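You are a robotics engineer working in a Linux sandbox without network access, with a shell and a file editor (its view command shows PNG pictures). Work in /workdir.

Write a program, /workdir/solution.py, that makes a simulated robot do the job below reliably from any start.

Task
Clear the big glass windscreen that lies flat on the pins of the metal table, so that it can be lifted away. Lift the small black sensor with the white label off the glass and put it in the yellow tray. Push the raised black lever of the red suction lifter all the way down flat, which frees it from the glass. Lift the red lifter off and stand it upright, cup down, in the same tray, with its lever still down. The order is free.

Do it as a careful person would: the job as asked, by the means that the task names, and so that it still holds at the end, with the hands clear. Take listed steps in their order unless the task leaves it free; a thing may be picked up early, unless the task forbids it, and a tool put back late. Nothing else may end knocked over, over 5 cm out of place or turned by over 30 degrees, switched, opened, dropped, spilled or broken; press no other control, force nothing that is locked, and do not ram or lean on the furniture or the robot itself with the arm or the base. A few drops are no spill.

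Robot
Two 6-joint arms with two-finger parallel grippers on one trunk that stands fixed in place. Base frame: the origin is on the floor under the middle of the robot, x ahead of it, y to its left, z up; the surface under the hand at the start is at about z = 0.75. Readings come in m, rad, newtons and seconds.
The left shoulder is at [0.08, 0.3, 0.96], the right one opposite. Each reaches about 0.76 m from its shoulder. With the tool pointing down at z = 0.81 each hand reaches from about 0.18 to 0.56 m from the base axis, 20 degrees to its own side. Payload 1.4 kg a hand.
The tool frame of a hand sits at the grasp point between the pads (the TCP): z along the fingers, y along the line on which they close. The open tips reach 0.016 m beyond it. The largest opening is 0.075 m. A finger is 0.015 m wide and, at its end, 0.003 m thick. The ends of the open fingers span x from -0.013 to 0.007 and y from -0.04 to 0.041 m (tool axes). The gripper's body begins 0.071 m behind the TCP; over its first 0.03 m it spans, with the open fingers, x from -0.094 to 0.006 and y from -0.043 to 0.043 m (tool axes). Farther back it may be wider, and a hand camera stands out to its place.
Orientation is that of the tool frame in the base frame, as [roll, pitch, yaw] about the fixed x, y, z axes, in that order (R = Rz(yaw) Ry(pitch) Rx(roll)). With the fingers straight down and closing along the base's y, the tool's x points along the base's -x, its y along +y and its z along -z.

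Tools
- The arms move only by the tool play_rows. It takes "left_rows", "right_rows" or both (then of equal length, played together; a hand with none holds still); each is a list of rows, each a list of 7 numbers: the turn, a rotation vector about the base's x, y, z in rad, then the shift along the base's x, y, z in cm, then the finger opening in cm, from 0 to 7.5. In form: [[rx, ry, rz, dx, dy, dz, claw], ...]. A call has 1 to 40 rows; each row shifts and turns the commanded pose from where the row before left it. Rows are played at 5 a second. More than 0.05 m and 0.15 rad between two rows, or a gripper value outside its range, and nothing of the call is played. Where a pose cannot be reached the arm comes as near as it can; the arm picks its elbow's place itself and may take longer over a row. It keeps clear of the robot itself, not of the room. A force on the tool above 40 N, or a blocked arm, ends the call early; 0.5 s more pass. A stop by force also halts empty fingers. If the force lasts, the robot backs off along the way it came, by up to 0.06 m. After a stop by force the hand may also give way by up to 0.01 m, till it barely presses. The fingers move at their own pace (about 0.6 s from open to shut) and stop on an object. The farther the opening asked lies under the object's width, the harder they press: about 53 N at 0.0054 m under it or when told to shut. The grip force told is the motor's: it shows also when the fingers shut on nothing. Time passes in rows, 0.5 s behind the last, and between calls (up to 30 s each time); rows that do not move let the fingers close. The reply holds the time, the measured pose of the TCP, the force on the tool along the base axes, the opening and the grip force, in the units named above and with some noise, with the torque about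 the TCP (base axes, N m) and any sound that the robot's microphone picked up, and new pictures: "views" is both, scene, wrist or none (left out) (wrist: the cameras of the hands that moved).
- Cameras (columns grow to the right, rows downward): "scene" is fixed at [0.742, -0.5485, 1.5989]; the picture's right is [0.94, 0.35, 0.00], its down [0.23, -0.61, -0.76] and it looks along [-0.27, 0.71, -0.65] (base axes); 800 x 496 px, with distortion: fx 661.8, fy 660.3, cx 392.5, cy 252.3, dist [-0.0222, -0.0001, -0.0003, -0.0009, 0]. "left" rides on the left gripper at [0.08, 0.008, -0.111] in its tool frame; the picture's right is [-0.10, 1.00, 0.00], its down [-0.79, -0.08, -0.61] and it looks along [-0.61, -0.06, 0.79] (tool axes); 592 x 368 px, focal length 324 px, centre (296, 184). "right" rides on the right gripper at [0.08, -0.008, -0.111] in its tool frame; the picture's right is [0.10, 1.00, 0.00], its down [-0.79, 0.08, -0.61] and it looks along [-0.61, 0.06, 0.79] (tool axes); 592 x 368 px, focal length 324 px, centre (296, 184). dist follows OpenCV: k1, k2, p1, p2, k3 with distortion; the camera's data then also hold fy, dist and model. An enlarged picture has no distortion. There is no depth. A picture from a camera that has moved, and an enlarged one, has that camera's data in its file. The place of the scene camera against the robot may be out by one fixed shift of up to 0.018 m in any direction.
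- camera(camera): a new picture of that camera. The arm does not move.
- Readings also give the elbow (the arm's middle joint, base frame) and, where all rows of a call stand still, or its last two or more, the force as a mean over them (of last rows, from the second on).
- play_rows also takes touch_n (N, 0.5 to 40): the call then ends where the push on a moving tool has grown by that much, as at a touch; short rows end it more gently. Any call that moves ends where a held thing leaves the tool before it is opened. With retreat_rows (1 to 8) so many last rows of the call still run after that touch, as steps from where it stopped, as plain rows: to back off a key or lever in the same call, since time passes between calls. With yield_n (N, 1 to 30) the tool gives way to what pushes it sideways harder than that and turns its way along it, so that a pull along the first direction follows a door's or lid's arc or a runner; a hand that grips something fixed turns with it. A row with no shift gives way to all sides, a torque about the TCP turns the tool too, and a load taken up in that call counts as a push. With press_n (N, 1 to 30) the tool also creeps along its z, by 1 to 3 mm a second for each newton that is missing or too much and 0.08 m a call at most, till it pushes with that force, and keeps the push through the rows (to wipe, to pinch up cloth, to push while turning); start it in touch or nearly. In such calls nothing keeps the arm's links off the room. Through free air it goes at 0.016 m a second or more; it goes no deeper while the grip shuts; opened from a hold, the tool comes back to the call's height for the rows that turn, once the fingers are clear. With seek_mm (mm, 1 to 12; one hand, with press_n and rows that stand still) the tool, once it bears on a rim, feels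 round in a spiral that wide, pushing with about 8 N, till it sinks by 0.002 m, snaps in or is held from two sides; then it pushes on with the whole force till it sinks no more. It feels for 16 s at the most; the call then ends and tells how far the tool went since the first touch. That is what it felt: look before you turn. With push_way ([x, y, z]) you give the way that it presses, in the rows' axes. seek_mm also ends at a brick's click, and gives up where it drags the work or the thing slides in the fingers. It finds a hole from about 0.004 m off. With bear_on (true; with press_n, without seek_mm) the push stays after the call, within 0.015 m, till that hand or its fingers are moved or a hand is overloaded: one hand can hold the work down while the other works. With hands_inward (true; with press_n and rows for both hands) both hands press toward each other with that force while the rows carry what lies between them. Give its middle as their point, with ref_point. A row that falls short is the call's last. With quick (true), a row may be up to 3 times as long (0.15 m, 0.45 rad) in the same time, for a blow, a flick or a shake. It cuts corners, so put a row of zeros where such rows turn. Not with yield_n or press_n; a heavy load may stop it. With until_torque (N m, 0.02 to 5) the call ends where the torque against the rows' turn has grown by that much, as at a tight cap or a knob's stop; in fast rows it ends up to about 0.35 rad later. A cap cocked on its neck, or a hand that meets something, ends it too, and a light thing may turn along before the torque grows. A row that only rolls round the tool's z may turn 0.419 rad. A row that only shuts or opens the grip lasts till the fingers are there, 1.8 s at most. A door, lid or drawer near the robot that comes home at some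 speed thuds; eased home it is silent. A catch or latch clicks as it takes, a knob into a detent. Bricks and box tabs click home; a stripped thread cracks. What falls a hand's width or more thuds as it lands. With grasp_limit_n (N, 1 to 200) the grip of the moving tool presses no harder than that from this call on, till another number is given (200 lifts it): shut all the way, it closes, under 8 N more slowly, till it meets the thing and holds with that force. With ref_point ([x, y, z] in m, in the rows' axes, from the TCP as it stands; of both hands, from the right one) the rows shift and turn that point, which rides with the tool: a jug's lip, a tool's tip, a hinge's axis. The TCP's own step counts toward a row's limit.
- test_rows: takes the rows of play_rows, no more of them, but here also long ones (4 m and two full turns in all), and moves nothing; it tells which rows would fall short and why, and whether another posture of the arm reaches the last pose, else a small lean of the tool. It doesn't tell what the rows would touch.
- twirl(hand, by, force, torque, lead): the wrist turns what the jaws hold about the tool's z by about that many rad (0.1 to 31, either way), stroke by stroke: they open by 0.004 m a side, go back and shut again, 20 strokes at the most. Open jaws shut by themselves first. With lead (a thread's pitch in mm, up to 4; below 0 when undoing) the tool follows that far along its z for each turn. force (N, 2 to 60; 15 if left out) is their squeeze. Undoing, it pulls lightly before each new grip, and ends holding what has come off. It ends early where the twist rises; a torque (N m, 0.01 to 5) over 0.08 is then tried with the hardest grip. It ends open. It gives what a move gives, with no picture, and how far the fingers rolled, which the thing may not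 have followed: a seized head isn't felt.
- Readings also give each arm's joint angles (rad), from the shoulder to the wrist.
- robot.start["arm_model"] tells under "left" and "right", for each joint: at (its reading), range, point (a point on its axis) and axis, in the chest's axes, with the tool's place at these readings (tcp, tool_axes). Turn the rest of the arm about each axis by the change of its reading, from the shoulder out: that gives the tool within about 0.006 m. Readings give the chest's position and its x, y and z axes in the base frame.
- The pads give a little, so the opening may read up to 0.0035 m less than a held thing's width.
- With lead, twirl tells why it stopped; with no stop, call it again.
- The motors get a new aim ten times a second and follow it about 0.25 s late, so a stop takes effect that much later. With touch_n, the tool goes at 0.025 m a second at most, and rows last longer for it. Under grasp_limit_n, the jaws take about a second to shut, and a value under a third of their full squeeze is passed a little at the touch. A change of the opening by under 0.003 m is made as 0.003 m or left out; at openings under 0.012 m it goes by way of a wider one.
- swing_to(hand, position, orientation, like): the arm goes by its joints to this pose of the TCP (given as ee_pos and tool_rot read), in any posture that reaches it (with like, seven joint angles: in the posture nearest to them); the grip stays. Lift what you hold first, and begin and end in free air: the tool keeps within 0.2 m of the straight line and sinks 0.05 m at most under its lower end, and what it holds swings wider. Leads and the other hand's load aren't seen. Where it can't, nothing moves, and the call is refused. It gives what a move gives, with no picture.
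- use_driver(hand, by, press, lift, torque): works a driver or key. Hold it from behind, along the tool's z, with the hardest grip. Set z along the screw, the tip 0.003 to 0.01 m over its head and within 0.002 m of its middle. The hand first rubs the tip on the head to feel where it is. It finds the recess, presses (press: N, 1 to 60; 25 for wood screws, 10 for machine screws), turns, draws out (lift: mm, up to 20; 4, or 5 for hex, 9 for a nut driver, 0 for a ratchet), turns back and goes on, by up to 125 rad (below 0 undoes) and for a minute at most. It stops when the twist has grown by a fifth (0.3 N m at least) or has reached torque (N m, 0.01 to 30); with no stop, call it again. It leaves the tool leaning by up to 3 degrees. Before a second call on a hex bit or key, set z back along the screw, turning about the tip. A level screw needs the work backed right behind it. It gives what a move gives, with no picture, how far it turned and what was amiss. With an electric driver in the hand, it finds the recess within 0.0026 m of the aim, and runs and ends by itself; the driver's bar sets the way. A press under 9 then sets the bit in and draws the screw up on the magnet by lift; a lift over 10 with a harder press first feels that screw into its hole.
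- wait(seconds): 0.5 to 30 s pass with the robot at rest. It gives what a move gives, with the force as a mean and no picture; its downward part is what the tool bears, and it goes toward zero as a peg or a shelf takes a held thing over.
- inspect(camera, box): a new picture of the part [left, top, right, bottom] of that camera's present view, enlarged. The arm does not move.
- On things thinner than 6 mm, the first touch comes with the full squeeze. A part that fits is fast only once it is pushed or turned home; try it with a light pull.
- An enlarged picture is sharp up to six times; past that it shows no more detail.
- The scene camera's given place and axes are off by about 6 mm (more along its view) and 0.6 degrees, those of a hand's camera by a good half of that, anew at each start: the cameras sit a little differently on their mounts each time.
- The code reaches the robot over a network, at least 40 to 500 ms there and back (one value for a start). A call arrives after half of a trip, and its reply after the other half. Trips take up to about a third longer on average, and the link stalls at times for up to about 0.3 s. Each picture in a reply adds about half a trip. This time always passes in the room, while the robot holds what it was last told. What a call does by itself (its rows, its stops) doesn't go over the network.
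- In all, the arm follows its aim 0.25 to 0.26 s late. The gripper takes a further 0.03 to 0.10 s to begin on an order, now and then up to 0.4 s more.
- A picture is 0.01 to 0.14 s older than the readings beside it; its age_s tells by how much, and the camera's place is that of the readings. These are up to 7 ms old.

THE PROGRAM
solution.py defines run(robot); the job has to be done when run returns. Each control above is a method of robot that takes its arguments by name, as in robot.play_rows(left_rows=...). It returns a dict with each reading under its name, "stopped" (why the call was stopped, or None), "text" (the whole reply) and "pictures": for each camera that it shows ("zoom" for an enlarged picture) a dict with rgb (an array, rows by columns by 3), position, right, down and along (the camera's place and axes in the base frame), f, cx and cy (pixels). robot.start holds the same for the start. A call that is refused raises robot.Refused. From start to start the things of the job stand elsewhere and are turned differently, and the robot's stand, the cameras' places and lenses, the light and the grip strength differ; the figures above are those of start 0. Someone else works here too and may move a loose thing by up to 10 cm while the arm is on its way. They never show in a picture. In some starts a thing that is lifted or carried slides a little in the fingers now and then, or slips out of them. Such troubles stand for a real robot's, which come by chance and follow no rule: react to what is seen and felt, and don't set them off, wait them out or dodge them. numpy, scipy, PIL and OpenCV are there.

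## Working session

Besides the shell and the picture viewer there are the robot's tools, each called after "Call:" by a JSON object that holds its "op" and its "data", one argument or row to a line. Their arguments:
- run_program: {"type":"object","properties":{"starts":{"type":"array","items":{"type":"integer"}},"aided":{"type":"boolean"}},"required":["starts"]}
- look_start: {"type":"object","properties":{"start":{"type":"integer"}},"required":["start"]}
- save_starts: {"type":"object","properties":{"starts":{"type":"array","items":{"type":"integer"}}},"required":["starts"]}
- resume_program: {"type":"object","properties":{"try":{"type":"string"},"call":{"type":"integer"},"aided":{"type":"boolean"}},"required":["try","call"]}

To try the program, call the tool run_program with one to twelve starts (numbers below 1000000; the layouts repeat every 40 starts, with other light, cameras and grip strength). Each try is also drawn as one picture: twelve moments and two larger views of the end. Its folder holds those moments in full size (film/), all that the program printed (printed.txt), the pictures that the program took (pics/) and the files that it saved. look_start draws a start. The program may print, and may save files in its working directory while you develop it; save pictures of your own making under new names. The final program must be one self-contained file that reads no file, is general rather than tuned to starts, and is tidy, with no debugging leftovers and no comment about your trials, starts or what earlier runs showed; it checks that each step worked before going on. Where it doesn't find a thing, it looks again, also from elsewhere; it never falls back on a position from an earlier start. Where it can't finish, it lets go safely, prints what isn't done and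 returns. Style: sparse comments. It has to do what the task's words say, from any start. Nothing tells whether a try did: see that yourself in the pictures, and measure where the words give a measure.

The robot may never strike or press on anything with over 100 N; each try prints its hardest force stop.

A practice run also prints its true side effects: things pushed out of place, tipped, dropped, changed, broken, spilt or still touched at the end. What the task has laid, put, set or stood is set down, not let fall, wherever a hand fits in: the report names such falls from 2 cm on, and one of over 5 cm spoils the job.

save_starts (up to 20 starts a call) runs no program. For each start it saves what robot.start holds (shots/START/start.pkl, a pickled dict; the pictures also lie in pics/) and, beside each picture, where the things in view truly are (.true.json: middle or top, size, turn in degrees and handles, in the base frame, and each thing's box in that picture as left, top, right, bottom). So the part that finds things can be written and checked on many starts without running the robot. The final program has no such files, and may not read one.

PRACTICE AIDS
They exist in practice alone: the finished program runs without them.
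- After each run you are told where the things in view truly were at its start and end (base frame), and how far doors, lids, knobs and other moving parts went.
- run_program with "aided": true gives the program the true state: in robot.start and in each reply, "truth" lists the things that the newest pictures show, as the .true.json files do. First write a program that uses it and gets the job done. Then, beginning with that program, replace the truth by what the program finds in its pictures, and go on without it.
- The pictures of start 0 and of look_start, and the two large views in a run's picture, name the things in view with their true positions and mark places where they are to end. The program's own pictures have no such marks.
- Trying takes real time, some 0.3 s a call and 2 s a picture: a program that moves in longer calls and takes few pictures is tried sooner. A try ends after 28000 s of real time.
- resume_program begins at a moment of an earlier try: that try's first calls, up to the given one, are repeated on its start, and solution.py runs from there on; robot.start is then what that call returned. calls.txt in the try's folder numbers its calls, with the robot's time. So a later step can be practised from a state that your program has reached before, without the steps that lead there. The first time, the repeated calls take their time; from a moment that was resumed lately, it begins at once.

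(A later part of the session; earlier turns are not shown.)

```bash
cd /workdir && cat dev/src/6_plans.py
```

```text
# ---------------------------------------------------------------- plans

TIP, PINCH, BAR_GRIP = np.array([-0.002, 0, 0.015]), np.array([-0.002, 0, 0.009]), np.array([-0.003, 0, -0.002])
BAR_CLAW, LIFTER_WEIGHT, LEVER_PRESS = 0.048, 3.0, 0.056
LEVER_ARC, GRASP_LEANS = np.array([52, 42, 30, 15, 0]) * DEG, np.arange(0, 71, 5) * DEG
CUP_CORNERS, SENSOR_CORNER = np.transpose(grid((-0.026, 0.026), (-0.006, 0.006))), np.array([0.063, 0.038])
SENSOR_TIPS = np.array([-16, 0, 12, 22, 32]) * DEG
LEVERS = np.array([0.5, 0.5, 0.3, 0.2, 0.2, 0.1])
CARGO = dict(sensor=SENSOR_SPHERES, lifter=LIFTER_SPHERES)

Plan = namedtuple('Plan', 'cost arm stages hold claw', defaults=[np.inf, None, None, None, None])


def cheapest(plans):
    return min(plans, key=lambda plan: plan.cost, default=Plan())


def strain(value, least, ample):
    """0 for an ample value, 1 for the least that will do, prohibitive below that."""
    return np.where(value < least, np.inf, (np.maximum(ample - value, 0) / (ample - least)) ** 2)


def bearing(origin, target):
    way = position(target) - position(origin)
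    return np.arctan2(way[..., Y], way[..., X])


def sensor_reach(azimuth):
    """From the sensor's middle to its edge."""
    return 1 / np.maximum(np.abs(np.cos(azimuth)) / SENSOR_HALF[X], np.abs(np.sin(azimuth)) / SENSOR_HALF[Y])


def tipped(hold, half, angle):
    """Tips a thing over a bottom edge, so that the hand that holds it leans less by the angle."""
    edge = turn(Z, heading(hold @ turn(Y, -np.pi / 2))) @ shift(x=np.copysign(half, angle))
    return edge @ turn(Y, angle) @ inverse(edge)


class Planner:
    """Finds tool poses and ways that are in reach and clear. A hold is the tool's pose in a thing's frame."""

    def __init__(self, belief, arms):
        self.belief, self.arms = belief, arms
        self.lever = LEVER_RAISED
        self.random = np.random.default_rng(0)

    def obstacles(self, ignore=()):
        belief, ignore = self.belief, [*ignore, *(arm.held for arm in self.arms)]
        if 'station' not in belief.anchor:
            return [block(np.eye(4), (0.2, 2), (-2, 2), (0, 1.0))]
        blocks = fixture_blocks(belief.station())
        for name, shape in dict(tray=tray_blocks, sensor=sensor_blocks, lifter=lifter_blocks).items():
            if name in belief.anchor and name not in ignore:
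                blocks += shape(belief.pose(name))
        if 'lifter' not in ignore and 'lever' not in ignore:
            blocks += lever_blocks(belief.pose('lifter'), self.lever)
        return blocks

    def clearance(self, arm, q, claw, cargo=None, ignore=(), shun=(), working=False):
        """The arm's least gap. At work, the fingertips and the cargo (name, hold) may come closer than the rest."""
        frames = self.belief.frames(arm.side, q, arm.load)
        spheres = hand_spheres(claw, self.belief.camera(arm.side))
        ends, body = (spheres_at(frames[-1], spheres[near]) for near in (spheres[:, Z] > -0.025, spheres[:, Z] <= -0.025))
        if cargo:
            ends = np.concatenate([ends, spheres_at(raised(frames[-1], 0.007 * working) @ inverse(cargo[1]),
                                                    CARGO[cargo[0]])], -2)
        links = np.concatenate([spheres_at(frames[k], spheres) for k, spheres in LINK_SPHERES.items()], -2)
        room = self.obstacles([*ignore, cargo and cargo[0]]) + list(shun)
        other = next(arm_blocks(forward(idle.base, PARKED[idle.side])) for idle in self.arms if idle is not arm)
        robot = other + trunk_blocks() + [post(arm.base, 0, 0, 0.055, (-0.12, 0.05))]
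        return np.min([gap(room + robot, ends) * (3 if working else 1), gap(room + robot, body), gap(room + other, links)], 0)

    def choose(self, arm, stages, cost, claw, elbow=0.3, **options):
        """The cheapest of the candidates, and its number; stages[k][i] is the k-th tool pose of candidate i."""
        stages, usable = np.array(stages), np.flatnonzero(np.isfinite(cost))
        q = arm.solve(stages[:, usable])
        cost = cost[usable] + strain(slack(q).min(0), 0.03, 0.25) + strain(q[..., 2].min(0), elbow, elbow + 0.5)
        order, best, number = np.argsort(cost), Plan(), None
        for first in range(0, min(len(order), 1200), 40):
            batch = order[first:first + 40]
            if cost[batch[0]] >= best.cost:
                break
            gaps = self.clearance(arm, q[:, batch], claw, working=True, **options).min(0)
            total = cost[batch] + strain(gaps, 0.008, 0.025)
            if total.min() < best.cost:
                number = usable[batch[total.argmin()]]
                best = Plan(total.min(), arm, stages[:, number], claw=claw)
        return best, number

    # ------------------------------------------------------------ ways and views

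    def upright(self, arm, q):
        if arm.held != 'lifter':
            return np.full(q.shape[:-1], True)
        return tilt(arm.tool(q) @ inverse(arm.hold)) < 28 * DEG

    def route(self, arm, goal, margin):
        """Joint angles that lead to the goal: the shortest clear chain through random raised poses."""
        ends, n = np.array([arm.goal, goal]), 150
        end_gaps = self.clearance(arm, ends, *arm.state())

        def clear(q):
            away = np.linalg.norm(position(arm.tool(q))[:, None] - position(arm.tool(ends)), axis=-1)
            needed = np.minimum(margin, (end_gaps - 0.003 + 0.2 * away).min(1))
            return (self.clearance(arm, q, *arm.state()) > needed) & self.upright(arm, q)

        T = arm.tool(ends[0] + np.clip(self.random.uniform(-0.5, 1.5, (n, 1)), 0, 1) * (ends[1] - ends[0]))
        inward = (position(arm.base) - position(T)) * [1, 1, 0] * self.random.uniform(0, 0.6, (n, 1))
        offset = (inward + self.random.uniform([-0.07, -0.07, 0], [0.07, 0.07, 0.4], (n, 3))) * self.random.random((n, 1))
        vias = arm.solve(shift(*offset.T) @ T)
        nods = self.random.uniform([-0.2, -0.6, -0.1, -0.2, -0.2, -0.3], [0.2, -0.2, 0.5, 0.2, 0.2, 0.3], (n // 3, 6))
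        vias = np.vstack([vias[vias[:, 2] > 0], np.resize(ends, nods.shape) + nods * self.random.random((n // 3, 1))])
        vias = np.clip(vias, JOINT_LOW + 0.05, JOINT_HIGH - 0.05)
        nodes = np.vstack([ends, vias[clear(vias)]])
        crowding = 0.05 + 4 * np.maximum(0, margin + 0.03 - self.clearance(arm, nodes, *arm.state()))
        lengths = np.linalg.norm((nodes[:, None] - nodes) * LEVERS, axis=-1) + crowding + crowding[:, None]
        checked = set()
        for _ in range(200):
            onward, chain = dijkstra(lengths, indices=1, return_predecessors=True)[1], [0]
            while onward[chain[-1]] >= 0:
                chain.append(onward[chain[-1]])
            if chain[-1] != 1:
                break
            legs = {(i, j): np.linspace(nodes[i], nodes[j], 3 + int(np.abs(nodes[i] - nodes[j]).sum() / 0.08))
                    for i, j in zip(chain, chain[1:])}
            blocked = {leg: q[~free] for leg, q in legs.items() if leg not in checked and not (free := clear(q)).all()}
            checked.update(legs)
            if not blocked:
                return np.vstack(list(legs.values()))
            for (i, j), q in blocked.items():
                lengths += 0.05 * (passing(nodes * LEVERS, q[len(q) // 2] * LEVERS) < 0.04)
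                lengths[i, j] = lengths[j, i] = np.inf
        if margin > 0.015:
            return self.route(arm, goal, 0.7 * margin)
        raise Setback(f'the {arm.side} arm finds no clear way')

    def showing(self, arm, q, marks):
        """The share of the marks that the hand's camera shows, clear of the picture's rim, the fingers and the cargo."""
        free = cv2.distanceTransform(np.pad(arm.unhidden()[1:-1, 1:-1], 1).astype(np.uint8), cv2.DIST_L2, 3)
        return arm.lens.sample(np.minimum(free / 20, 1), apply(inverse(arm.tool(q) @ self.belief.camera(arm.side)), marks)).mean(1)

    def viewpoint(self, arm, marks, name, near, margin, tried=()):
        """Joint angles, not far from `near`, at which the hand's camera has a close and steep view of the marks."""
        spread = np.array([0.3, 0.45, 0.55, 0.7, 0.5, 0.9])
        q = near + self.random.normal(size=(20000, 6)) * spread * self.random.uniform(0.3, 1.5, (20000, 1))
        q = q[(slack(q) > 0.08) & (q[:, 2] > (0.6 if arm.held else 0.4))]
        q = np.vstack([arm.goal, q[self.upright(arm, q)]])
        eyes = position(arm.tool(q) @ self.belief.camera(arm.side))
        distance = np.linalg.norm(eyes - marks.mean(0), axis=1)
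        cost = (3 * strain(self.showing(arm, q, marks), 0.3, 1) + strain((eyes[:, Z] - marks[:, Z].mean()) / distance, 0.35, 0.8)
                + 4 * distance + 0.2 * np.linalg.norm((q - near) / spread, axis=1))
        for eye in tried:
            cost += 2 * (np.linalg.norm(eyes - eye, axis=1) < 0.08)
        best = np.argsort(cost)[:600]
        openings = [arm.state()] if arm.held else [(0, None), (OPEN, None)]
        best = best[np.min([self.clearance(arm, q[best], *state) for state in openings], 0) > margin][:60]
        rays = marks + np.linspace(0.05, 0.95, 40)[:, None, None, None] * (eyes[best, None] - marks)
        hidden = (distances(self.obstacles([name]), rays) < 0.004).any(0).mean(1)
        cost = cost[best] + 4 * hidden
        if not np.isfinite(cost).any():
            raise NoView(f'the {arm.side} arm finds no view of the {name}')
        return q[best[cost.argmin()]]

    # ------------------------------------------------------------ the sensor

    def sensor_grasps(self, arm, S):
        return [self.sensor_grasp(arm, S, faces, leans) for faces in ((0, 2), (1, 3)) for leans in np.split(GRASP_LEANS, 3)]

    def sensor_grasp(self, arm, S, faces=range(4), leans=GRASP_LEANS):
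        """Stages: before the sensor, round it, lifted."""
        face, skew, lean, inset = grid(faces, np.array([-20, -13, -6, 0, 6, 13, 20]) * DEG, leans, (0, 0.005, 0.01))
        length, width = SENSOR_HALF[face % 2], SENSOR_HALF[1 - face % 2]
        facing = turn(Z, face * np.pi / 2)
        hold = placed(pointing(0, lean), np.c_[-inset, 0 * lean, 0.0105 + 0.004 * np.sin(lean)], PINCH)
        G = S @ facing @ turn(Z, skew) @ hold
        cost = (strain(length - inset - width * np.tan(np.abs(skew)), 0.007, 0.023) + strain(-np.abs(skew), -25 * DEG, 0)
                + 2 * strain(-lean, -72 * DEG, -30 * DEG))
        plan, i = self.choose(arm, [raised(G, 0.03) @ shift(z=-0.02), G, raised(G, 0.04)], cost, OPEN)
        return plan if i is None else plan._replace(hold=facing[i] @ hold[i])

    def sensor_drag(self, arm, S):
        """Draws the sensor into reach with a finger on its top, hooked over the far edge if the arm gets that far.
        Stages: over it, on it, half way, there."""
        belief, station, homeward = self.belief, self.belief.station(), bearing(S, arm.base)
        way, length = grid(homeward + np.array([-30, -15, 0, 15, 30]) * DEG, (0.04, 0.07, 0.1, 0.13, 0.16))
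        paths = position(S) + np.linspace(0, 1, 8)[:, None, None] * (length * [np.cos(way), np.sin(way), 0 * way]).T
        free = apply(inverse(station), paths[-1])[:, X] > GLASS_EDGE + 0.045
        if belief.support('lifter') == 'glass':
            free &= np.linalg.norm((paths - position(belief.pose('lifter')))[-4:, :, :2], axis=-1).min(0) > 0.115
        ends = [belief.resting(SENSOR, 'glass', x, y, heading(S)) for x, y, _ in paths[-1, free]]
        later = np.array([self.sensor_grasp(arm, E).cost for E in ends]) + 3 * length[free] + np.abs(way[free] - homeward)
        lean, roll, swerve, out = grid(np.r_[48:68:4, 67:77:1.5] * DEG, np.array([-95, -88, -80, -70, 70, 80, 88, 95]) * DEG,
                                       np.array([-22, -14, -7, 0, 7, 14, 22]) * DEG, np.arange(-0.016, 0.049, 0.003))
        azimuth = homeward + np.pi + swerve
        over = out - sensor_reach(azimuth - heading(S))
        touch = np.c_[out * np.cos(azimuth), out * np.sin(azimuth), 0.002 - np.maximum(over, 0) * np.tan(80 * DEG - lean)]
        unhooked = (over < 0.008) * (2.5 + 3 * strain(out, -0.018, 0.012) + strain(np.abs(roll), 65 * DEG, 85 * DEG))
        cost = strain(-over, -0.014, -0.012) + unhooked + strain(-lean, -80 * DEG, -50 * DEG)
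        shun = [post(belief.pose('lifter'), 0, 0, 0.075, (0, 0.115))] if belief.support('lifter') == 'glass' else []

        def stage(P, lean):
            return placed(pointing(azimuth, lean, roll), position(P @ shift(z=SENSOR_HEIGHT)) + touch, TIP)

        plans = []
        for k in np.argsort(later)[:4]:
            stages = [stage(raised(S, 0.025), lean + 6 * DEG), stage(S, lean), stage(line(S, ends[k], 3)[1], np.minimum(lean, 68 * DEG)),
                      stage(ends[k], np.minimum(lean, 62 * DEG))]
            plans.append(self.choose(arm, stages, cost + later[k], 0, 0.2, ignore=['sensor'], shun=shun)[0])
        return cheapest(plans)

    def sensor_spots(self, arm, hold, cup_costs):
        """The sensor goes down clear of the walls and then into a corner, leaving room for the cup at one of CUP_CORNERS."""
        tray = self.belief.pose('tray') @ shift(z=TRAY_FLOOR)
        sx, sy, gx, gy, quarter, askew, tip = grid((-1, 1), (-1, 1), (0.002, 0.006, 0.011, 0.016), (0.003, 0.01, 0.016, 0.023, 0.035),
                                                   np.arange(4) * np.pi / 2, np.array([-25, -12, 0, 12, 25]) * DEG, SENSOR_TIPS)
        turned = turn(Z, quarter + askew)
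        reach = TRAY_HALF - TRAY_WALL - np.abs(turned[:, :2, :2]) @ SENSOR_HALF
        S = shift(sx * (reach[:, X] - gx), sy * (reach[:, Y] - gy)) @ turned
        cups = CUP_CORNERS if self.belief.support('lifter') != 'tray' else position(inverse(tray) @ self.belief.pose('lifter'))[None, :2]
        room = distances(sensor_blocks(np.eye(4)), apply(inverse(S), np.c_[cups, np.zeros(len(cups))])) - CUP_RADIUS
        cost = (cup_costs + 3 * strain(room, 0.003, 0.02)).min(1) + strain(-np.abs(tip), -35 * DEG, 0)
        under_shelf = position(tray @ S)[:, X] < SHELF_EDGE + 0.04
        aside = -np.c_[sx, sy] * np.maximum(np.where(under_shelf, 0.035, 0.012)[:, None] - np.c_[gx, gy], 0)
        return self.setting(arm, 'sensor', hold, tray @ S, tip, cost, aside @ tray[:3, :2].T)

    def tray_middle(self, arm):
        yaw, tip = grid(np.arange(0, 360, 10) * DEG, SENSOR_TIPS)
        S = self.belief.pose('tray') @ shift(z=TRAY_FLOOR) @ turn(Z, yaw)
        return self.setting(arm, 'sensor', arm.hold, S, tip, strain(-np.abs(tip), -35 * DEG, 0))

    def table_spots(self, arm):
        """Sets the cargo down on the free table, if possible where the other arm reaches it too."""
        other = next(idle for idle in self.arms if idle is not arm)
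        most, room = (30 * DEG, 0.06) if arm.held == 'sensor' else (16 * DEG, 0.09)
        x, y, yaw, tip = grid(np.arange(0.23, 0.55, 0.03), np.arange(-0.32, 0.33, 0.04), np.arange(0, 360, 20) * DEG, (0, most / 2, most))
        S = shift(x, y, TABLE_TOP) @ turn(Z, yaw)
        across = position(inverse(self.belief.station()) @ S)[:, X]
        cost = (strain(across - TABLE_EDGE, room, room + 0.04) + strain(GLASS_EDGE - across, room, room + 0.04) + strain(-tip, -1.2 * most, 0)
                + 5 * np.maximum(0, np.linalg.norm(position(S) - position(other.base), axis=1) - 0.4))
        if 'tray' in self.belief.anchor:
            tray = block(self.belief.pose('tray'), (-TRAY_HALF[X], TRAY_HALF[X]), (-TRAY_HALF[Y], TRAY_HALF[Y]), (-1, 1))
            cost += strain(distances([tray], position(S)), room, room + 0.04)
        return self.setting(arm, arm.held, arm.hold, S, tip, cost)

    def setting(self, arm, name, hold, rests, tip, cost, aside=np.zeros(3)):
        """Stages: over the place, just above it, set down, drawn back."""
        if name == 'sensor':
            across = np.abs(hold[:2, Y])
            half, claw, elbow = SENSOR_HALF @ across[::-1], 2 * SENSOR_HALF @ across + 0.011, 0.3
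        else:
            half, claw, elbow = CUP_RADIUS, BAR_CLAW, 0.55
        T = rests @ tipped(hold, half, tip) @ hold
        low, clear = shift(*aside.T) @ raised(T, 0.012), raised(T, 0.05) if name == 'sensor' else T @ shift(z=-0.045)
        return self.choose(arm, [raised(low, 0.043), low, T, clear], cost, claw, elbow, cargo=(name, hold))[0]

    # ------------------------------------------------------------ the lifter

    def lever_push(self, arm):
        """Stages: over the lever, along its arc, drawn back."""
        swerve, lean, roll = grid(np.arange(-64, 65, 8) * DEG, np.arange(41, 70, 4) * DEG, np.array([-90, -70, 70, 90]) * DEG)
        arc = position(shift(z=PIVOT_HEIGHT) @ turn(Y, LEVER_ARC) @ shift(-LEVER_PRESS, 0, 0.003))
        points = [(-0.032, 0, 0.108), *arc, (-0.08, 0, 0.09)]
        stages = [self.belief.pose('lifter') @ placed(pointing(swerve, lean, roll), point, TIP) for point in points]
        cost = strain(-np.abs(swerve), -65 * DEG, -10 * DEG) + strain(-np.abs(lean - 53 * DEG), -20 * DEG, 0)
        return self.choose(arm, stages, cost, 0, ignore=['lever'])[0]

    def bar_grasps(self, arm, ignore=()):
        """One for each lean and roll. Stages: before the bar, round it, lifted."""
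        (skew, along), plans = grid(np.arange(-54, 55, 6) * DEG, (-0.016, -0.008, 0, 0.008, 0.016)), []
        for lean, roll in zip(*grid(np.array([0, 15, 30, 40, 48, 55, 62, 70]) * DEG, (-np.pi / 2, np.pi / 2))):
            hold = placed(pointing(0, lean, roll) @ turn(Y, skew), position(shift(0, along, BAR_HEIGHT)), BAR_GRIP)
            G = self.belief.pose('lifter') @ hold
            cost = 2 * strain(-np.abs(skew), -55 * DEG, 0) + strain(-np.abs(along), -0.02, 0)
            plan, i = self.choose(arm, [G @ shift(z=-0.05), G, raised(G, 0.045)], cost, BAR_CLAW, 0.5, ignore=ignore)
            plans += [] if i is None else [plan._replace(hold=hold[i])]
        return plans

    def cup_places(self):
        """Places in the tray, and the room that the cup has round it there."""
        belief = self.belief
        places = np.transpose(grid(np.arange(-11, 12) * 0.003, np.arange(-4, 5) * 0.003))
        room = (TRAY_HALF - TRAY_WALL - np.abs(places)).min(1)
        middles = apply(belief.pose('tray'), np.c_[places, 0 * room + TRAY_FLOOR])
        return places, np.minimum(room, distances(sensor_blocks(belief.pose('sensor')), middles)) - CUP_RADIUS

    def lifter_spots(self, arm, hold, corner=None):
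        """Beside the sensor if that is in the tray already, else at one of CUP_CORNERS."""
        sensor_follows = corner is None and self.belief.support('sensor') != 'tray'
        if corner is None and not sensor_follows:
            places, room = self.cup_places()
        else:
            places = CUP_CORNERS if sensor_follows else corner[None]
            room = (TRAY_HALF - TRAY_WALL - np.abs(places)).min(1) - CUP_RADIUS
        k, yaw, tip = grid(np.argsort(-room)[:24], np.arange(0, 360, 8) * DEG, np.array([0, 8, 16]) * DEG)
        cost = 4 * strain(room[k], 0.003, 0.017) + 1.5 * strain(-tip, -18 * DEG, 0)
        rests = shift(*places[k].T, TRAY_FLOOR) @ turn(Z, yaw)
        if sensor_follows:
            lever_end = position(rests @ shift(x=-LEVER_LENGTH))[:, :2]
            cost += 2 * strain(np.linalg.norm(lever_end + np.sign(places[k]) * SENSOR_CORNER, axis=1), 0.03, 0.07)
        return self.setting(arm, 'lifter', hold, self.belief.pose('tray') @ rests, tip, cost)
```

```bash
cd /workdir && cat dev/src/7_job.py
```

```text
# ---------------------------------------------------------------- the job

DRAG_PRESS, WRIST_GIVE, WRIST_YIELD = 4.5, 11 * DEG, 1.6 * DEG
REGRASP = 5
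THINGS = dict(lifter=LIFTER, tray=TRAY, sensor=SENSOR)
REGIONS = dict(glass=[(0.68, 0.1), (0.68, -0.14), (0.52, -0.4), (0.4, -0.58)],
               table=[(0.38, 0.05), (0.36, -0.15), (0.36, 0.26), (0.22, -0.3)])


class Job:
    def __init__(self, robot):
        self.robot, self.belief = robot, Belief(robot.start)
        self.arms = [Arm(robot, side, self.belief) for side in SIDES]
        self.planner = Planner(self.belief, self.arms)
        self.seen = {side: set() for side in SIDES}
        self.setbacks, self.lost, self.slip, self.fumbles = Counter(), set(), 1.0, 0

    # ------------------------------------------------------------ moving

    def margin(self, arm):
        return (0.06, 0.045, 0.035 if arm.load else 0.025)[min(2, len(self.seen[arm.side]))]

    def park(self, arm):
        if np.abs(arm.goal - PARKED[arm.side]).max() > 0.05:
            arm.trim *= 0
            arm.follow(self.planner.route(arm, PARKED[arm.side], self.margin(arm)))

    def travel(self, arm, q):
        self.park(next(idle for idle in self.arms if idle is not arm))
        if not arm.held:
            arm.trim *= 0
        arm.follow(self.planner.route(arm, q, self.margin(arm)), pace=0.025 if arm.held else 0.035, rest=2)

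    def approach(self, plan, thing):
        """Goes to the plan's first stage, has a last look, and returns the stages fitted to what it shows."""
        arm, stages = plan.arm, plan.stages
        relative = inverse(self.belief.pose(thing.name)) @ stages @ inverse(arm.hold)
        if not arm.held and arm.claw != plan.claw:
            arm.grip(plan.claw)
        self.travel(arm, arm.reach(stages[0]))
        bound_for_table = arm.held and not self.belief.over_tray(stages[1] @ inverse(arm.hold))
        confirmed = self.glance(arm, thing) or self.survey(thing) or bound_for_table
        if not confirmed:
            try:
                self.look(arm, thing, arm.goal)
            except NoView:
                if not arm.held:
                    raise
        stages = self.belief.pose(thing.name) @ relative @ arm.hold
        if np.abs(untwist(inverse(stages[1]) @ plan.stages[1]) / ([7 * DEG] * 3 + [0.015] * 3)).max() > 1:
            raise Setback(f'the {thing.name} has moved, or what the hand holds')
        if not confirmed:
            self.travel(arm, arm.reach(stages[0]))
        arm.slide(stages[0])
        arm.settle()
        return stages

    # ------------------------------------------------------------ looking

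    def survey(self, *things):
        view = self.belief.scene_view(self.robot.camera(camera='scene')['pictures']['scene'])
        held = [arm.held for arm in self.arms]
        seen = {thing.name for thing in things if thing.name not in held and self.belief.sight(thing, view)}
        self.lost -= seen
        return len(seen) == len(things)

    def glance(self, arm, thing):
        """Sights the thing with the hand's camera, and whatever else is in plain view."""
        belief, picture = self.belief, self.robot.camera(camera=arm.side)['pictures'][arm.side]
        if arm.held == 'lifter':
            arm.hold = belief.hold(picture, arm.side, arm.hold)
        view = belief.hand_view(arm.side, picture, arm.q, arm.load, arm.unhidden())
        seen = {thing.name} if belief.sight(thing, view) else set()
        for other in THINGS.values():
            if other is not thing and other.name in belief.anchor and other.name != arm.held:
                plain = self.planner.showing(arm, arm.q[None], apply(belief.pose(other.name), other.marks))[0] > 0.7
                if plain and belief.sight(other, view, roam=False):
                    seen.add(other.name)
        self.seen[arm.side] |= seen
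        self.lost -= seen
        if thing is LIFTER and 'lifter' in seen:
            self.planner.lever = lever_angle(view, inverse(view.pose(belief.x)) @ belief.pose('lifter'))
        return thing.name in seen

    def look(self, arm, thing, near):
        """Takes the hand's camera to a good view of the thing, near the joint angles of the work."""
        tried = []
        for _ in range(3):
            marks = apply(self.belief.pose(thing.name), thing.marks)
            self.travel(arm, self.planner.viewpoint(arm, marks, thing.name, near, self.margin(arm), tried))
            if self.glance(arm, thing):
                return
            tried.append(position(arm.tool() @ self.belief.camera(arm.side)))
            if self.survey(thing) and arm.held:
                return
        self.find(thing)
        raise Setback(f'the {thing.name} was not where it was expected')

    def find(self, thing):
        """Searches the glass and the table, first with the fixed camera and then with the hands' cameras."""
        busy = [arm for arm in self.arms if arm.held]
        if not busy:
            for arm in self.arms:
                self.park(arm)
        if self.survey(thing):
            return
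        for support in ('table',) if thing is TRAY else ('glass', 'table') if thing.name in self.belief.anchor else ('glass',):
            for x, y in REGIONS[support]:
                marks = ring(0.17 if thing is TRAY else 0.12, LIFTER_SEAT if support == 'glass' else TABLE_TOP, 10) + [x, y, 0]
                arm = busy[0] if busy else self.nearest(shift(x, y))
                try:
                    self.travel(arm, self.planner.viewpoint(arm, marks, thing.name, self.facing(arm, shift(x, y)), 0.06))
                except Setback:
                    continue
                if self.glance(arm, thing):
                    self.seen[arm.side].discard(thing.name)
                    return
        self.setbacks[thing.name] += 3
        raise Setback(f'the {thing.name} is nowhere to be seen')

    def nearest(self, T):
        return min(self.arms, key=lambda arm: np.linalg.norm(position(T) - position(arm.base)))

    def facing(self, arm, T):
        return np.array([bearing(arm.base, T), 0.3, 1.3, 0.9, 0, 0])

    def acquaint(self, arm):
        """Views of the large things tell how the arm truly stands."""
        for thing in (LIFTER, TRAY):
            if thing.name not in self.seen[arm.side]:
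                self.look(arm, thing, self.facing(arm, self.belief.pose(thing.name)))

    def prepare(self, make_plan, thing):
        """Plans, looks at the thing closely with the chosen arm, and plans again."""
        plan = make_plan(self.arms)
        arm = plan.arm or self.nearest(self.belief.pose(thing.name))
        self.acquaint(arm)
        self.look(arm, thing, arm.solve(plan.stages[0]) if plan.arm and slack(arm.solve(plan.stages[0])) > 0
                  else self.facing(arm, self.belief.pose(thing.name)))
        plan = make_plan([arm])
        if not plan.arm:
            raise Setback(f'the {arm.side} arm cannot get at the {thing.name}')
        return plan

    # ------------------------------------------------------------ the sensor

    def cup_costs(self):
        if self.belief.support('lifter') == 'tray':
            return np.zeros(1)
        grasps = [grasp for arm in self.arms for grasp in self.planner.bar_grasps(arm, ignore=['lever', 'sensor'])]
        costs = np.array([min((grasp.cost + self.planner.lifter_spots(grasp.arm, grasp.hold, corner).cost
                               for grasp in grasps), default=np.inf) for corner in CUP_CORNERS])
        return np.minimum(costs, 20) - min(costs.min(), 20)

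    def sensor_plan(self, arms):
        """A grasp if there is a fair one, else a drag that leads to one."""
        S, cup_costs, best = self.belief.pose('sensor'), self.cup_costs(), Plan()
        on_glass = self.belief.support('sensor') == 'glass'
        for arm in arms:
            plans = self.planner.sensor_grasps(arm, S)
            if on_glass and cheapest(plans).cost > 3:
                drag = self.planner.sensor_drag(arm, S)
                plans.append(drag._replace(cost=drag.cost + 1))
            for plan in sorted(plans, key=lambda plan: plan.cost):
                if plan.cost + 1 < best.cost:
                    hold = placed(pointing(0, 45 * DEG), (0, 0, 0.013), PINCH) if plan.hold is None else plan.hold
                    onward = self.planner.sensor_spots(arm, hold, cup_costs).cost
                    best = cheapest([best, plan._replace(cost=plan.cost + (min(onward, REGRASP) if on_glass else onward))])
        return best

    def fetch_sensor(self):
        plan = self.prepare(self.sensor_plan, SENSOR)
        arm = plan.arm
        stages = self.approach(plan, SENSOR)
        if plan.hold is None:
            self.drag_sensor(arm, stages)
            return
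        arm.slide(stages[1], pace=0.008)
        if arm.miss()[Z] > 0.012:
            arm.slide(stages[0])
            raise Setback('a finger met something on its way round the sensor')
        arm.settle()
        arm.grip(0)
        if abs(arm.width - 2 * SENSOR_HALF @ np.abs(plan.hold[:2, Y])) > 0.005:
            arm.grip(OPEN)
            arm.slide(stages[0])
            raise Setback('the grasp missed the sensor')
        arm.held, arm.hold = 'sensor', plan.hold
        arm.slide(stages[2])

    def drag_sensor(self, arm, stages):
        """Goes only so far that the finger, slipping as it did last time, stays on the sensor's top."""
        S, path = self.belief.pose('sensor'), np.vstack([line(*stages[1:3]), line(*stages[2:])[1:]])
        tips = position(path @ shift(*TIP))
        way = (tips[-1] - tips[0]) * [1, 1, 0] / np.linalg.norm((tips[-1] - tips[0])[:2])
        room = (position(S) - tips[0]) @ way + SENSOR_HALF[X] - 0.004
        last = max(2, np.flatnonzero((tips - tips[0]) @ way * self.slip < room)[-1])
        stroke = (tips[last] - tips[0]) @ way
        press = np.clip((WRIST_GIVE + self.belief.wrist_error(arm.side)) / WRIST_YIELD, 2, DRAG_PRESS)
        arm.slide(path[0], pace=0.005)
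        arm.slide(path[0], force=(0, 0, -press))
        arm.slide(*path[1:last + 1], pace=0.006, force=press * (0.7 * way - [0, 0, 1]))
        arm.slide(path[last])
        arm.slide(path[last] @ inverse(stages[1]) @ stages[0])
        self.belief.put('sensor', self.belief.resting(SENSOR, 'glass', *(position(S) + stroke * way)[:2], heading(S)))
        self.look(arm, SENSOR, arm.goal)
        self.slip = np.clip(1.2 - (position(self.belief.pose('sensor')) - position(S)) @ way / stroke, 0.2, 1)

    def place_sensor(self, arm):
        """After a fumble the hold is in doubt: the sensor goes down where there is room, to be taken anew."""
        plan = self.planner.tray_middle(arm) if self.fumbles else self.planner.sensor_spots(arm, arm.hold, self.cup_costs())
        if self.fumbles or not plan.arm or plan.cost > REGRASP + 3 and self.belief.support('sensor') == 'glass':
            plan = cheapest([plan, self.planner.table_spots(arm)])
        self.set_down(plan)

    def sensor_in_way(self):
        """Whether the sensor lies so that the lifter can't be stood beside it."""
        return not self.belief.stowed('lifter') and self.planner.cup_places()[1].max() < 0.006

    # ------------------------------------------------------------ the lifter

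    def push_lever(self):
        plan = self.prepare(lambda arms: cheapest(map(self.planner.lever_push, arms)), LIFTER)
        if self.planner.lever < LEVER_RAISED / 4:
            return
        arm = plan.arm
        stages = self.approach(plan, LIFTER)
        for stage, angle in zip(stages[1:], LEVER_ARC):
            arm.slide(stage, pace=0.005, force=(self.belief.pose('lifter') @ turn(Y, angle))[:3, Z] * -3)
        arm.slide(stages[-1])
        self.planner.lever = 0

    def lifter_plan(self, arms):
        grasps = [grasp for arm in arms for grasp in self.planner.bar_grasps(arm)]
        return cheapest(grasp._replace(cost=grasp.cost + self.planner.lifter_spots(grasp.arm, grasp.hold).cost) for grasp in grasps)

    def fetch_lifter(self):
        plan = self.prepare(self.lifter_plan, LIFTER)
        if self.planner.lever > LEVER_RAISED / 4:
            raise Setback('the lever is not down')
        arm = plan.arm
        before, around, lifted = self.approach(plan, LIFTER)
        arm.slide(around, pace=0.008)
        arm.settle()
        arm.grip(0)
        if abs(arm.width - 2 * BAR_RADIUS) > 0.004:
            arm.grip(plan.claw)
            arm.slide(before)
            raise Setback("the grasp missed the lifter's bar")
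        arm.held, arm.hold = 'lifter', inverse(self.belief.pose('lifter')) @ arm.tool()
        for share, T in zip((0.5, 1, 1), line(around, lifted, 4)[1:]):
            arm.load = share * LIFTER_WEIGHT
            arm.slide(T, pace=0.006)
        arm.settle(0.005, 2)

    def place_lifter(self, arm):
        plan = self.planner.lifter_spots(arm, arm.hold)
        self.set_down(plan if plan.arm and self.fumbles < 3 else self.planner.table_spots(arm))

    def set_down(self, plan):
        if not plan.arm:
            raise Setback('there is no way to set it down')
        arm, thing = plan.arm, THINGS[plan.arm.held]
        over, low, down, back = self.approach(plan, TRAY)
        arm.slide(low, pace=0.008)
        if arm.miss()[Z] < 0.012:
            arm.settle()
            if thing is SENSOR:
                arm.slide(raised(down, 0.008), pace=0.005)
            arm.slide(raised(down, -0.003), pace=0.005)
        if position(arm.tool())[Z] - position(down)[Z] > (0.02 if thing is SENSOR else 0.014):
            self.fumbles += 1
            arm.slide(low, over)
            raise Setback(f'the {thing.name} met something on its way down')
        self.release(arm, plan.claw)
        arm.slide(back, pace=0.008)
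        self.look(arm, thing, arm.goal)

    def release(self, arm, claw):
        thing = THINGS[arm.held]
        for share in (0.5, 0) if arm.load else ():
            arm.load, arm.trim = share * arm.load, share * arm.trim
            arm.follow([arm.goal])
        T = arm.tool() @ inverse(arm.hold)
        arm.grip(claw)
        arm.forget_cargo()
        self.fumbles = 0
        self.belief.put(thing.name, self.belief.resting(thing, 'table', *position(T)[:2], heading(T)))

    # ------------------------------------------------------------ the whole

    def begin(self):
        view = self.belief.scene_view(self.robot.start['pictures']['scene'])
        if self.belief.sight(LIFTER, view):
            self.belief.sight(TRAY, view)
            self.belief.sight(SENSOR, view)
        for arm in self.arms:
            arm.follow([arm.solve(raised(arm.tool(), 0.06)), arm.goal - [0, 0.55, 0, 0, 0, 0], PARKED[arm.side]])
            arm.anchor(arm.aim)

    def undone(self):
        """What is left to do, by the thing that it concerns."""
        chores, held = {}, [arm.held for arm in self.arms]
        for name in ('sensor', 'lifter'):
            if name in held or name in self.lost or not self.belief.stowed(name):
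                chores[name] = f'the {name} does not stand in the tray'
        if 'sensor' not in chores and self.sensor_in_way():
            chores['sensor'] = 'the sensor leaves no room for the lifter'
        if self.planner.lever > LEVER_RAISED / 4:
            chores['lifter'] = chores.get('lifter', 'the lifter is in the tray') + ' and its lever is not down'
        return chores

    def step(self, name):
        for thing in (LIFTER, TRAY, THINGS[name]):
            if thing.name not in self.belief.anchor or thing.name in self.lost:
                self.find(thing)
        arm = next((arm for arm in self.arms if arm.held), None)
        if arm:
            (self.place_sensor if arm.held == 'sensor' else self.place_lifter)(arm)
        elif name == 'sensor' and (self.belief.stowed('lifter') or self.sensor_plan(self.arms).cost < 12):
            self.fetch_sensor()
        elif self.planner.lever > LEVER_RAISED / 4:
            self.push_lever()
        else:
            self.fetch_lifter()

    def check_cargo(self):
        for arm in self.arms:
            if arm.emptied():
                T = arm.tool() @ inverse(arm.hold)
                support = 'glass' if np.isfinite(self.belief.ground('glass', *position(T)[:2])) else 'table'
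                self.belief.put(arm.held, self.belief.resting(THINGS[arm.held], support, *position(T)[:2], heading(T)))
                self.lost.add(arm.held)
                arm.forget_cargo()

    def finish(self):
        """Sets down what is still held and takes the hands away."""
        for arm in self.arms:
            with suppress(Setback):
                if arm.held:
                    self.set_down(self.planner.table_spots(arm))
            with suppress(Setback):
                self.park(arm)

    def run(self):
        with suppress(Setback):
            self.begin()
        for _ in range(40):
            chores = [name for name in self.undone() if self.setbacks[name] + self.setbacks['tray'] < 10]
            if not chores:
                self.finish()
                self.survey(TRAY, SENSOR, LIFTER)
                chores = [name for name in self.undone() if self.setbacks[name] + self.setbacks['tray'] < 10]
            if not chores:
                break
            name = next((arm.held for arm in self.arms if arm.held), min(chores, key=lambda name: self.setbacks[name] // 5))
            try:
                self.step(name)
            except (Setback, self.robot.Refused) as setback:
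                print(f'Setback: {setback}.')
                self.setbacks[name] += 1
                self.check_cargo()
        self.finish()
        print('Not done: ' + '; '.join(self.undone().values()) if self.undone() else 'Done.')


def run(robot):
    Job(robot).run()
```

```bash
cd /workdir && ls -t dev | head -40; ls -t /tmp/*.py | head; cat dev/debug.py; cat dev/rs.py; cat dev/ev.sh; ls
```

```text
debug.py
vs.py
vt.py
rs.py
sol_v3.py
replay.py
src_v3
ev.sh
src_v2
p2.py
lag.py
stops.py
x2.py
d1.py
p1.py
ed.py
src_v1
s3.py
s4.py
s2.py
sview.py
sdata.py
sheet3.png
sheet2.png
sheet1.png
sheet0.png
x1.py
pics.py
build.sh
src
lib.py
src_v0
m.png
v3.py
v2.py
v1.py
e8.py
k7.py
k6.py
e7.py
/tmp/a.py
/tmp/e.py
/tmp/h.py


# ================= development harness
import pickle, time, traceback
np.set_printoptions(precision=1, suppress=True, linewidth=200)
LOG, EVENTS, TRUTH, NOW = [], [], {}, {'n': 0, 't': 0}
def ev(*a):
    EVENTS.append('%3d %5.1f ' % (NOW['n'], NOW['t']) + ' '.join(map(str, a)))
class Spy:
    def __init__(s, robot): s.robot, s.start, s.Refused = robot, robot.start, robot.Refused; s.take(robot.start)
    def take(s, r):
        NOW['t'] = r.get('time_s', NOW['t'])
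        for t in r.get('truth') or []: TRUTH[t['name']] = {**TRUTH.get(t['name'], {}), **t}
    def __getattr__(s, name):
        def call(**k):
            r = getattr(s.robot, name)(**k); NOW['n'] += 1; s.take(r)
            j = NOW.get('job')
            LOG.append(dict(n=NOW['n'], name=name, reply=r, args=k, arms=j and {a.side: dict(load=a.load, held=a.held, hold=a.hold, goal=a.goal.copy(), aim=a.aim.copy(), trim=a.trim.copy(), claw=a.claw, q=a.q.copy(), width=a.width) for a in j.arms},
                            state=j and dict(x=j.belief.x.copy(), P=j.belief.P.copy(), anchor=dict(j.belief.anchor), lever=j.planner.lever, seen={k: set(v) for k, v in j.seen.items()})))
            if 'heard' in r['text']: ev('   ', [x for x in r['text'].split('\n') if 'heard' in x])
            if r.get('stopped'): ev('   STOP', r['stopped'])
            return r
        return call
def true_pose(name):
    t = TRUTH.get({'lifter': 'suction lifter', 'tray': 'kit tray', 'sensor': 'rain sensor'}[name])
    if not t or 'centre' not in t: return None
    c = np.array(t['centre']); yaw = t['yaw'] + (90 if name == 'lifter' else 0)
    return c, yaw, t.get('tilt')
def err(b, name):
    t = true_pose(name)
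    if t is None or name not in b.anchor: return ''
    T = b.pose(name) @ shift(z={'lifter': 0.0485, 'tray': 0.0175, 'sensor': 0.011}[name]); m = 360 if name == 'sensor' else 180
    return 'err ' + str(np.r_[1000 * (position(T) - t[0]), (heading(T) / DEG - t[1] + m / 2) % m - m / 2].round().astype(int))
def wrap(cls, name, after):
    f = getattr(cls, name)
    def g(s, *a, **k):
        r = f(s, *a, **k); after(s, r, *a, **k); return r
    setattr(cls, name, g)
def lean_of(T): return np.degrees(np.arccos(-T[2, 2]))
wrap(Belief, 'fit', lambda s, r, *a: NOW.setdefault('q', []).append('%.2f/%.1f' % (r.quality, r.extent)))
_sight = Belief.sight
def sight(s, thing, view, roam=True):
    rel = lambda: position(inverse(view.pose(s.x)) @ s.pose(thing.name)) if thing.name in s.anchor else np.full(3, np.nan)
    NOW['q'] = []; a = rel(); anchor = s.anchor.get(thing.name); r = _sight(s, thing, view, roam); b = rel()
    ev('    sight', thing.name, 'scene' if view.f > 450 else 'hand', 'ok' if r else 'MISS', 'NEW' * (s.anchor.get(thing.name) is not anchor), ' '.join(NOW['q'][:4]), 'd', 1000 * (b - a), 'range %.2f' % np.linalg.norm(b), err(s, thing.name)); return r
Belief.sight = sight
_hold = Belief.hold
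def hold(s, view, side, h):
    r = _hold(s, view, side, h); v = untwist(h @ inverse(r)); ev('    hold', 'MISS' * (r is h), v[:3] / DEG, v[3:] * 1000); return r
Belief.hold = hold
_lever = lever_angle
def lever_angle(*a):
    r = _lever(*a); ev('    lever seen %.0f' % (r / DEG), 'true', TRUTH.get('red lifter lever', {}).get('now')); return r
def state(a): return 'miss %s lean %.0f q %s' % ((1000 * a.miss()).round().astype(int), lean_of(a.tool()), np.array2string(a.q, precision=2))
wrap(Job, 'travel', lambda s, r, a, q: ev('  travel', a.side, state(a), held_err(a), things()))
wrap(Arm, 'settle', lambda a, r, *x, **k: ev('  settle', (1000 * a.miss()).round().astype(int), 'trim', a.trim / DEG))
def in_tray(name):
    t, y = true_pose(name), true_pose('tray')
    if not t or not y or t[0][2] > 0.9: return ''
    return ' tray' + str((1000 * position(inverse(shift(*y[0]) @ turn(Z, y[1] * DEG)) @ shift(*t[0]))[:2]).round().astype(int))
def held_err(a):
    if not a.held or not true_pose(a.held): return ''
    return 'HELD' + str((1000 * (position(a.tool() @ inverse(a.hold) @ shift(z={'lifter': 0.0485, 'sensor': 0.011}[a.held])) - true_pose(a.held)[0])).round().astype(int))
def things(): return ' '.join('%s %s y%.0f t%s%s' % (n[0], (1000 * t[0]).round().astype(int), t[1], t[2], in_tray(n)) for n in ('sensor', 'lifter') for t in [true_pose(n)] if t)
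wrap(Arm, 'slide', lambda a, r, *x, **k: ev('  slide', (1000 * a.miss()).round().astype(int), (1000 * position(a.tool())).round().astype(int), held_err(a), things(), TRUTH.get('red lifter lever', {}).get('now', '')))
wrap(Arm, 'grip', lambda a, r, c: ev('  grip', c, a.width, things()))
def announce(name):
    f = getattr(Job, name)
    def g(s, *a, **k):
        p = a[0] if a and isinstance(a[0], Plan) else None
        ev(name.upper(), *(['cost %.1f' % p.cost, p.arm and 'lean %.0f' % lean_of(p.stages[1])] if p else [x.name for x in a if hasattr(x, 'name')]))
        try: return f(s, *a, **k)
        except Setback as e: ev('SETBACK in', name, e); raise
    setattr(Job, name, g)
for _n in ('fetch_sensor', 'drag_sensor', 'place_sensor', 'push_lever', 'fetch_lifter', 'place_lifter', 'approach', 'look', 'find'): announce(_n)
def planned(s, r, plan, thing):
    if plan.arm.held:
        T = inverse(s.belief.pose("tray")) @ r[2] @ inverse(plan.arm.hold)
        ev('  spot', (1000 * position(T)).round().astype(int), 'yaw %.0f tilt %.0f' % (heading(T) / DEG, tilt(T) / DEG), 'tray', err(s.belief, 'tray'))
wrap(Job, 'approach', planned)
def run(robot):
    t0 = time.process_time()
    try:
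        job = NOW['job'] = Job(Spy(robot)); job.run()
    except Exception:
        print(traceback.format_exc()[-900:]); ev(traceback.format_exc())
    b = NOW['job'].belief
    for s in SIDES: ev(s, b.x[b.part[s]][:6] / DEG, b.x[b.part[s]][6:9] * 1000, b.x[b.part[s]][9:12] / DEG, b.x[b.part[s]][12:] * 1000)
    print('calls', NOW['n'], 'time', NOW['t'], 'cpu %.0f' % (time.process_time() - t0))
    open('events.txt', 'w').write('\n'.join(EVENTS) + '\n'); pickle.dump([robot.start] + LOG, open('log.pkl', 'wb'))
import sys,pickle,os,glob,time
exec(''.join(open(f).read() for f in sorted(glob.glob('/workdir/dev/src/*.py'))))
np.set_printoptions(precision=3,suppress=True,linewidth=200)
_logs={}
def log(run):
    if run not in _logs:
        p=f'/workdir/runs/{run}/log2.pkl'; _logs.clear(); _logs[run]=pickle.load(open(p if os.path.exists(p) else p.replace('log2','log'),'rb'))
    return _logs[run]
def restore(run,n):
    """State just before call n was answered."""
    L=log(run); e=L[n]
    class R: start=L[0]
    j=Job(R); s=e['state']; j.belief.x,j.belief.P,j.belief.anchor=s['x'].copy(),s['P'].copy(),dict(s['anchor']); j.planner.lever=s['lever']; j.seen=s['seen']
    for a in j.arms: a.__dict__.update(e['arms'][a.side])
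    return j
def expose(rgb,g):
    if g==1: return np.asarray(rgb)
    x=np.asarray(rgb)/255.; x=np.where(x<0.04045,x/12.92,((x+0.055)/1.055)**2.4)*g; x=np.clip(x,0,1)
    return (255*np.where(x<0.0031308,12.92*x,1.055*x**(1/2.4)-0.055)).round().astype(np.uint8)
def view_of(j,run,n,g=1):
    (cam,pic),=log(run)[n]['reply']['pictures'].items(); pic={**pic,'rgb':expose(pic['rgb'],g)}
    if cam=='scene': return j.belief.scene_view(pic),None
    a=j.arms[SIDES.index(cam)]; return j.belief.hand_view(cam,pic,a.q,a.load,a.unhidden()),a
#!/bin/sh
grep -v "lever seen\|settle" /workdir/runs/$1/events.txt | sed 's/  */ /g; s/; the commanded.*//' | if [ -z "$3" ]; then sed 's/ l \[[^]]*\] y[-0-9]* t[-0-9None]*//'; else sed 's/ s \[[^]]*\] y[-0-9]* t[-0-9None]*//'; fi | cut -c1-150 | awk -v a=${2%-*} -v b=${2#*-} '$1>=a && $1<=b'
dev
pics
runs
shots
solution.py
start0
```

```bash
cd /workdir && cat /tmp/a.py; ls shots | tr '\n' ' '; cat shots/17/pics/*scene.true.json | head -60; cat dev/p2.py | head -40
```

```text
exec(open('dev/rs.py').read())
for d in (0.015,0.025,0.032):
  j=restore('028_start17',12); p=j.planner; j.belief.anchor['tray']=j.belief.anchor['tray']@shift(x=d); tr=j.belief.pose('tray'); cc=j.cup_costs(); print('\n',d,cc)
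  for a in j.arms:
    for face in (0,1):
      for lean in (0,20,38,47):
        hold=turn(Z,face*np.pi/2)@placed(pointing(0,lean*DEG),(0,0,0.0105+0.004*np.sin(lean*DEG)),PINCH)
        pl=p.sensor_spots(a,hold,cc); print(a.side[0],face,lean,'%.1f'%pl.cost, pl.arm and (1000*position(inverse(tr)@pl.stages[2]@inverse(hold))[:2]).astype(int),end=' | ')
0 1 10 11 12 13 132 14 15 16 17 18 19 2 20 21 22 23 24 25 26 27 28 29 3 30 31 32 33 34 35 36 37 38 39 4 5 52 6 8 9 92 {"time_s": 0.0, "things": [{"name": "rain sensor", "centre": [0.461, -0.607, 0.983], "size": [0.046, 0.056, 0.022], "yaw": 92.0, "tilt": 2, "foot_top_z": [0.97, 0.996], "box": [191, 240, 232, 271]}, {"name": "kit tray", "top": [0.217, -0.251, 0.754], "size": [0.192, 0.152], "yaw": 152.0}, {"name": "red lifter lever", "centre": [0.538, -0.388, 1.014], "handles": [[0.525, -0.37, 1.046]], "moves": "turns", "axis": [0.7, 0.7, -0.1], "pivot": [0.547, -0.4, 0.992], "now": 51.9, "shut_open": [0.0, 52.0], "box": [231, 295, 263, 344]}, {"name": "suction lifter", "centre": [0.548, -0.399, 1.005], "size": [0.118, 0.118, 0.097], "yaw": -135.0, "tilt": 6, "foot_top_z": [0.951, 1.059], "handles": [[0.551, -0.397, 1.042]], "box": [198, 276, 278, 379]}, {"name": "near stop roller", "centre": [0.25, -0.519, 0.901], "moves": "turns", "axis": [0.0, 0.0, 1.0], "pivot": [0.25, -0.519, 0.812], "now": 0.0, "shut_open": [0.0, 360.0], "box": [318, 218, 355, 309]}, {"name": "far stop roller", "centre": [-0.011, -0.781, 0.901], "moves": "turns", "axis": [0.0, 0.0, 1.0], "pivot": [-0.011, -0.781, 0.812], "now": 0.0, "shut_open": [0.0, 360.0], "box": [337, 138, 362, 209]}, {"name": "kit tray", "centre": [0.217, -0.251, 0.767], "size": [0.2, 0.16, 0.035], "yaw": 152.0, "tilt": 0, "foot_top_z": [0.75, 0.785], "box": [387, 339, 517, 425]}]}exec(open('dev/p1.py').read().split("if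 __name__")[0])
def report(b,P,a):
    S=b.pose('sensor'); d=P.sensor_drag(a,S)
    if not d.arm: return 'none'
    T=d.stages[1]; q=a.solve(d.stages); az=bearing(a.base,S); v=(position(T@shift(*TIP))-position(S))
    return 'cost %.1f out %.0f lean %.0f q %s len %.0f gaps %s'%(d.cost,1000*(v[0]*np.cos(az)+v[1]*np.sin(az)),lean(T),np.array2string(q[1],precision=2),1000*np.linalg.norm(position(d.stages[1])-position(d.stages[3])),(1000*P.clearance(a,q,0,ignore=['sensor'],working=True)).round())
for s,side in ((0,'right'),(34,'left'),(27,'left'),(13,'left'),(10,'right'),(16,'right'),(39,'right')):
  for e in (-4.5,0,4):
    b,arms,P=setup(s); a=arms[SIDES.index(side)]; x=b.x[b.part[side]]; x[3]=e*DEG; x[6]=0.0045*e
    o=report(b,P,a); b.put('lifter',b.pose('tray')); P.lever=0
    print(s,e,o,'| no lifter',report(b,P,a),flush=True)
```

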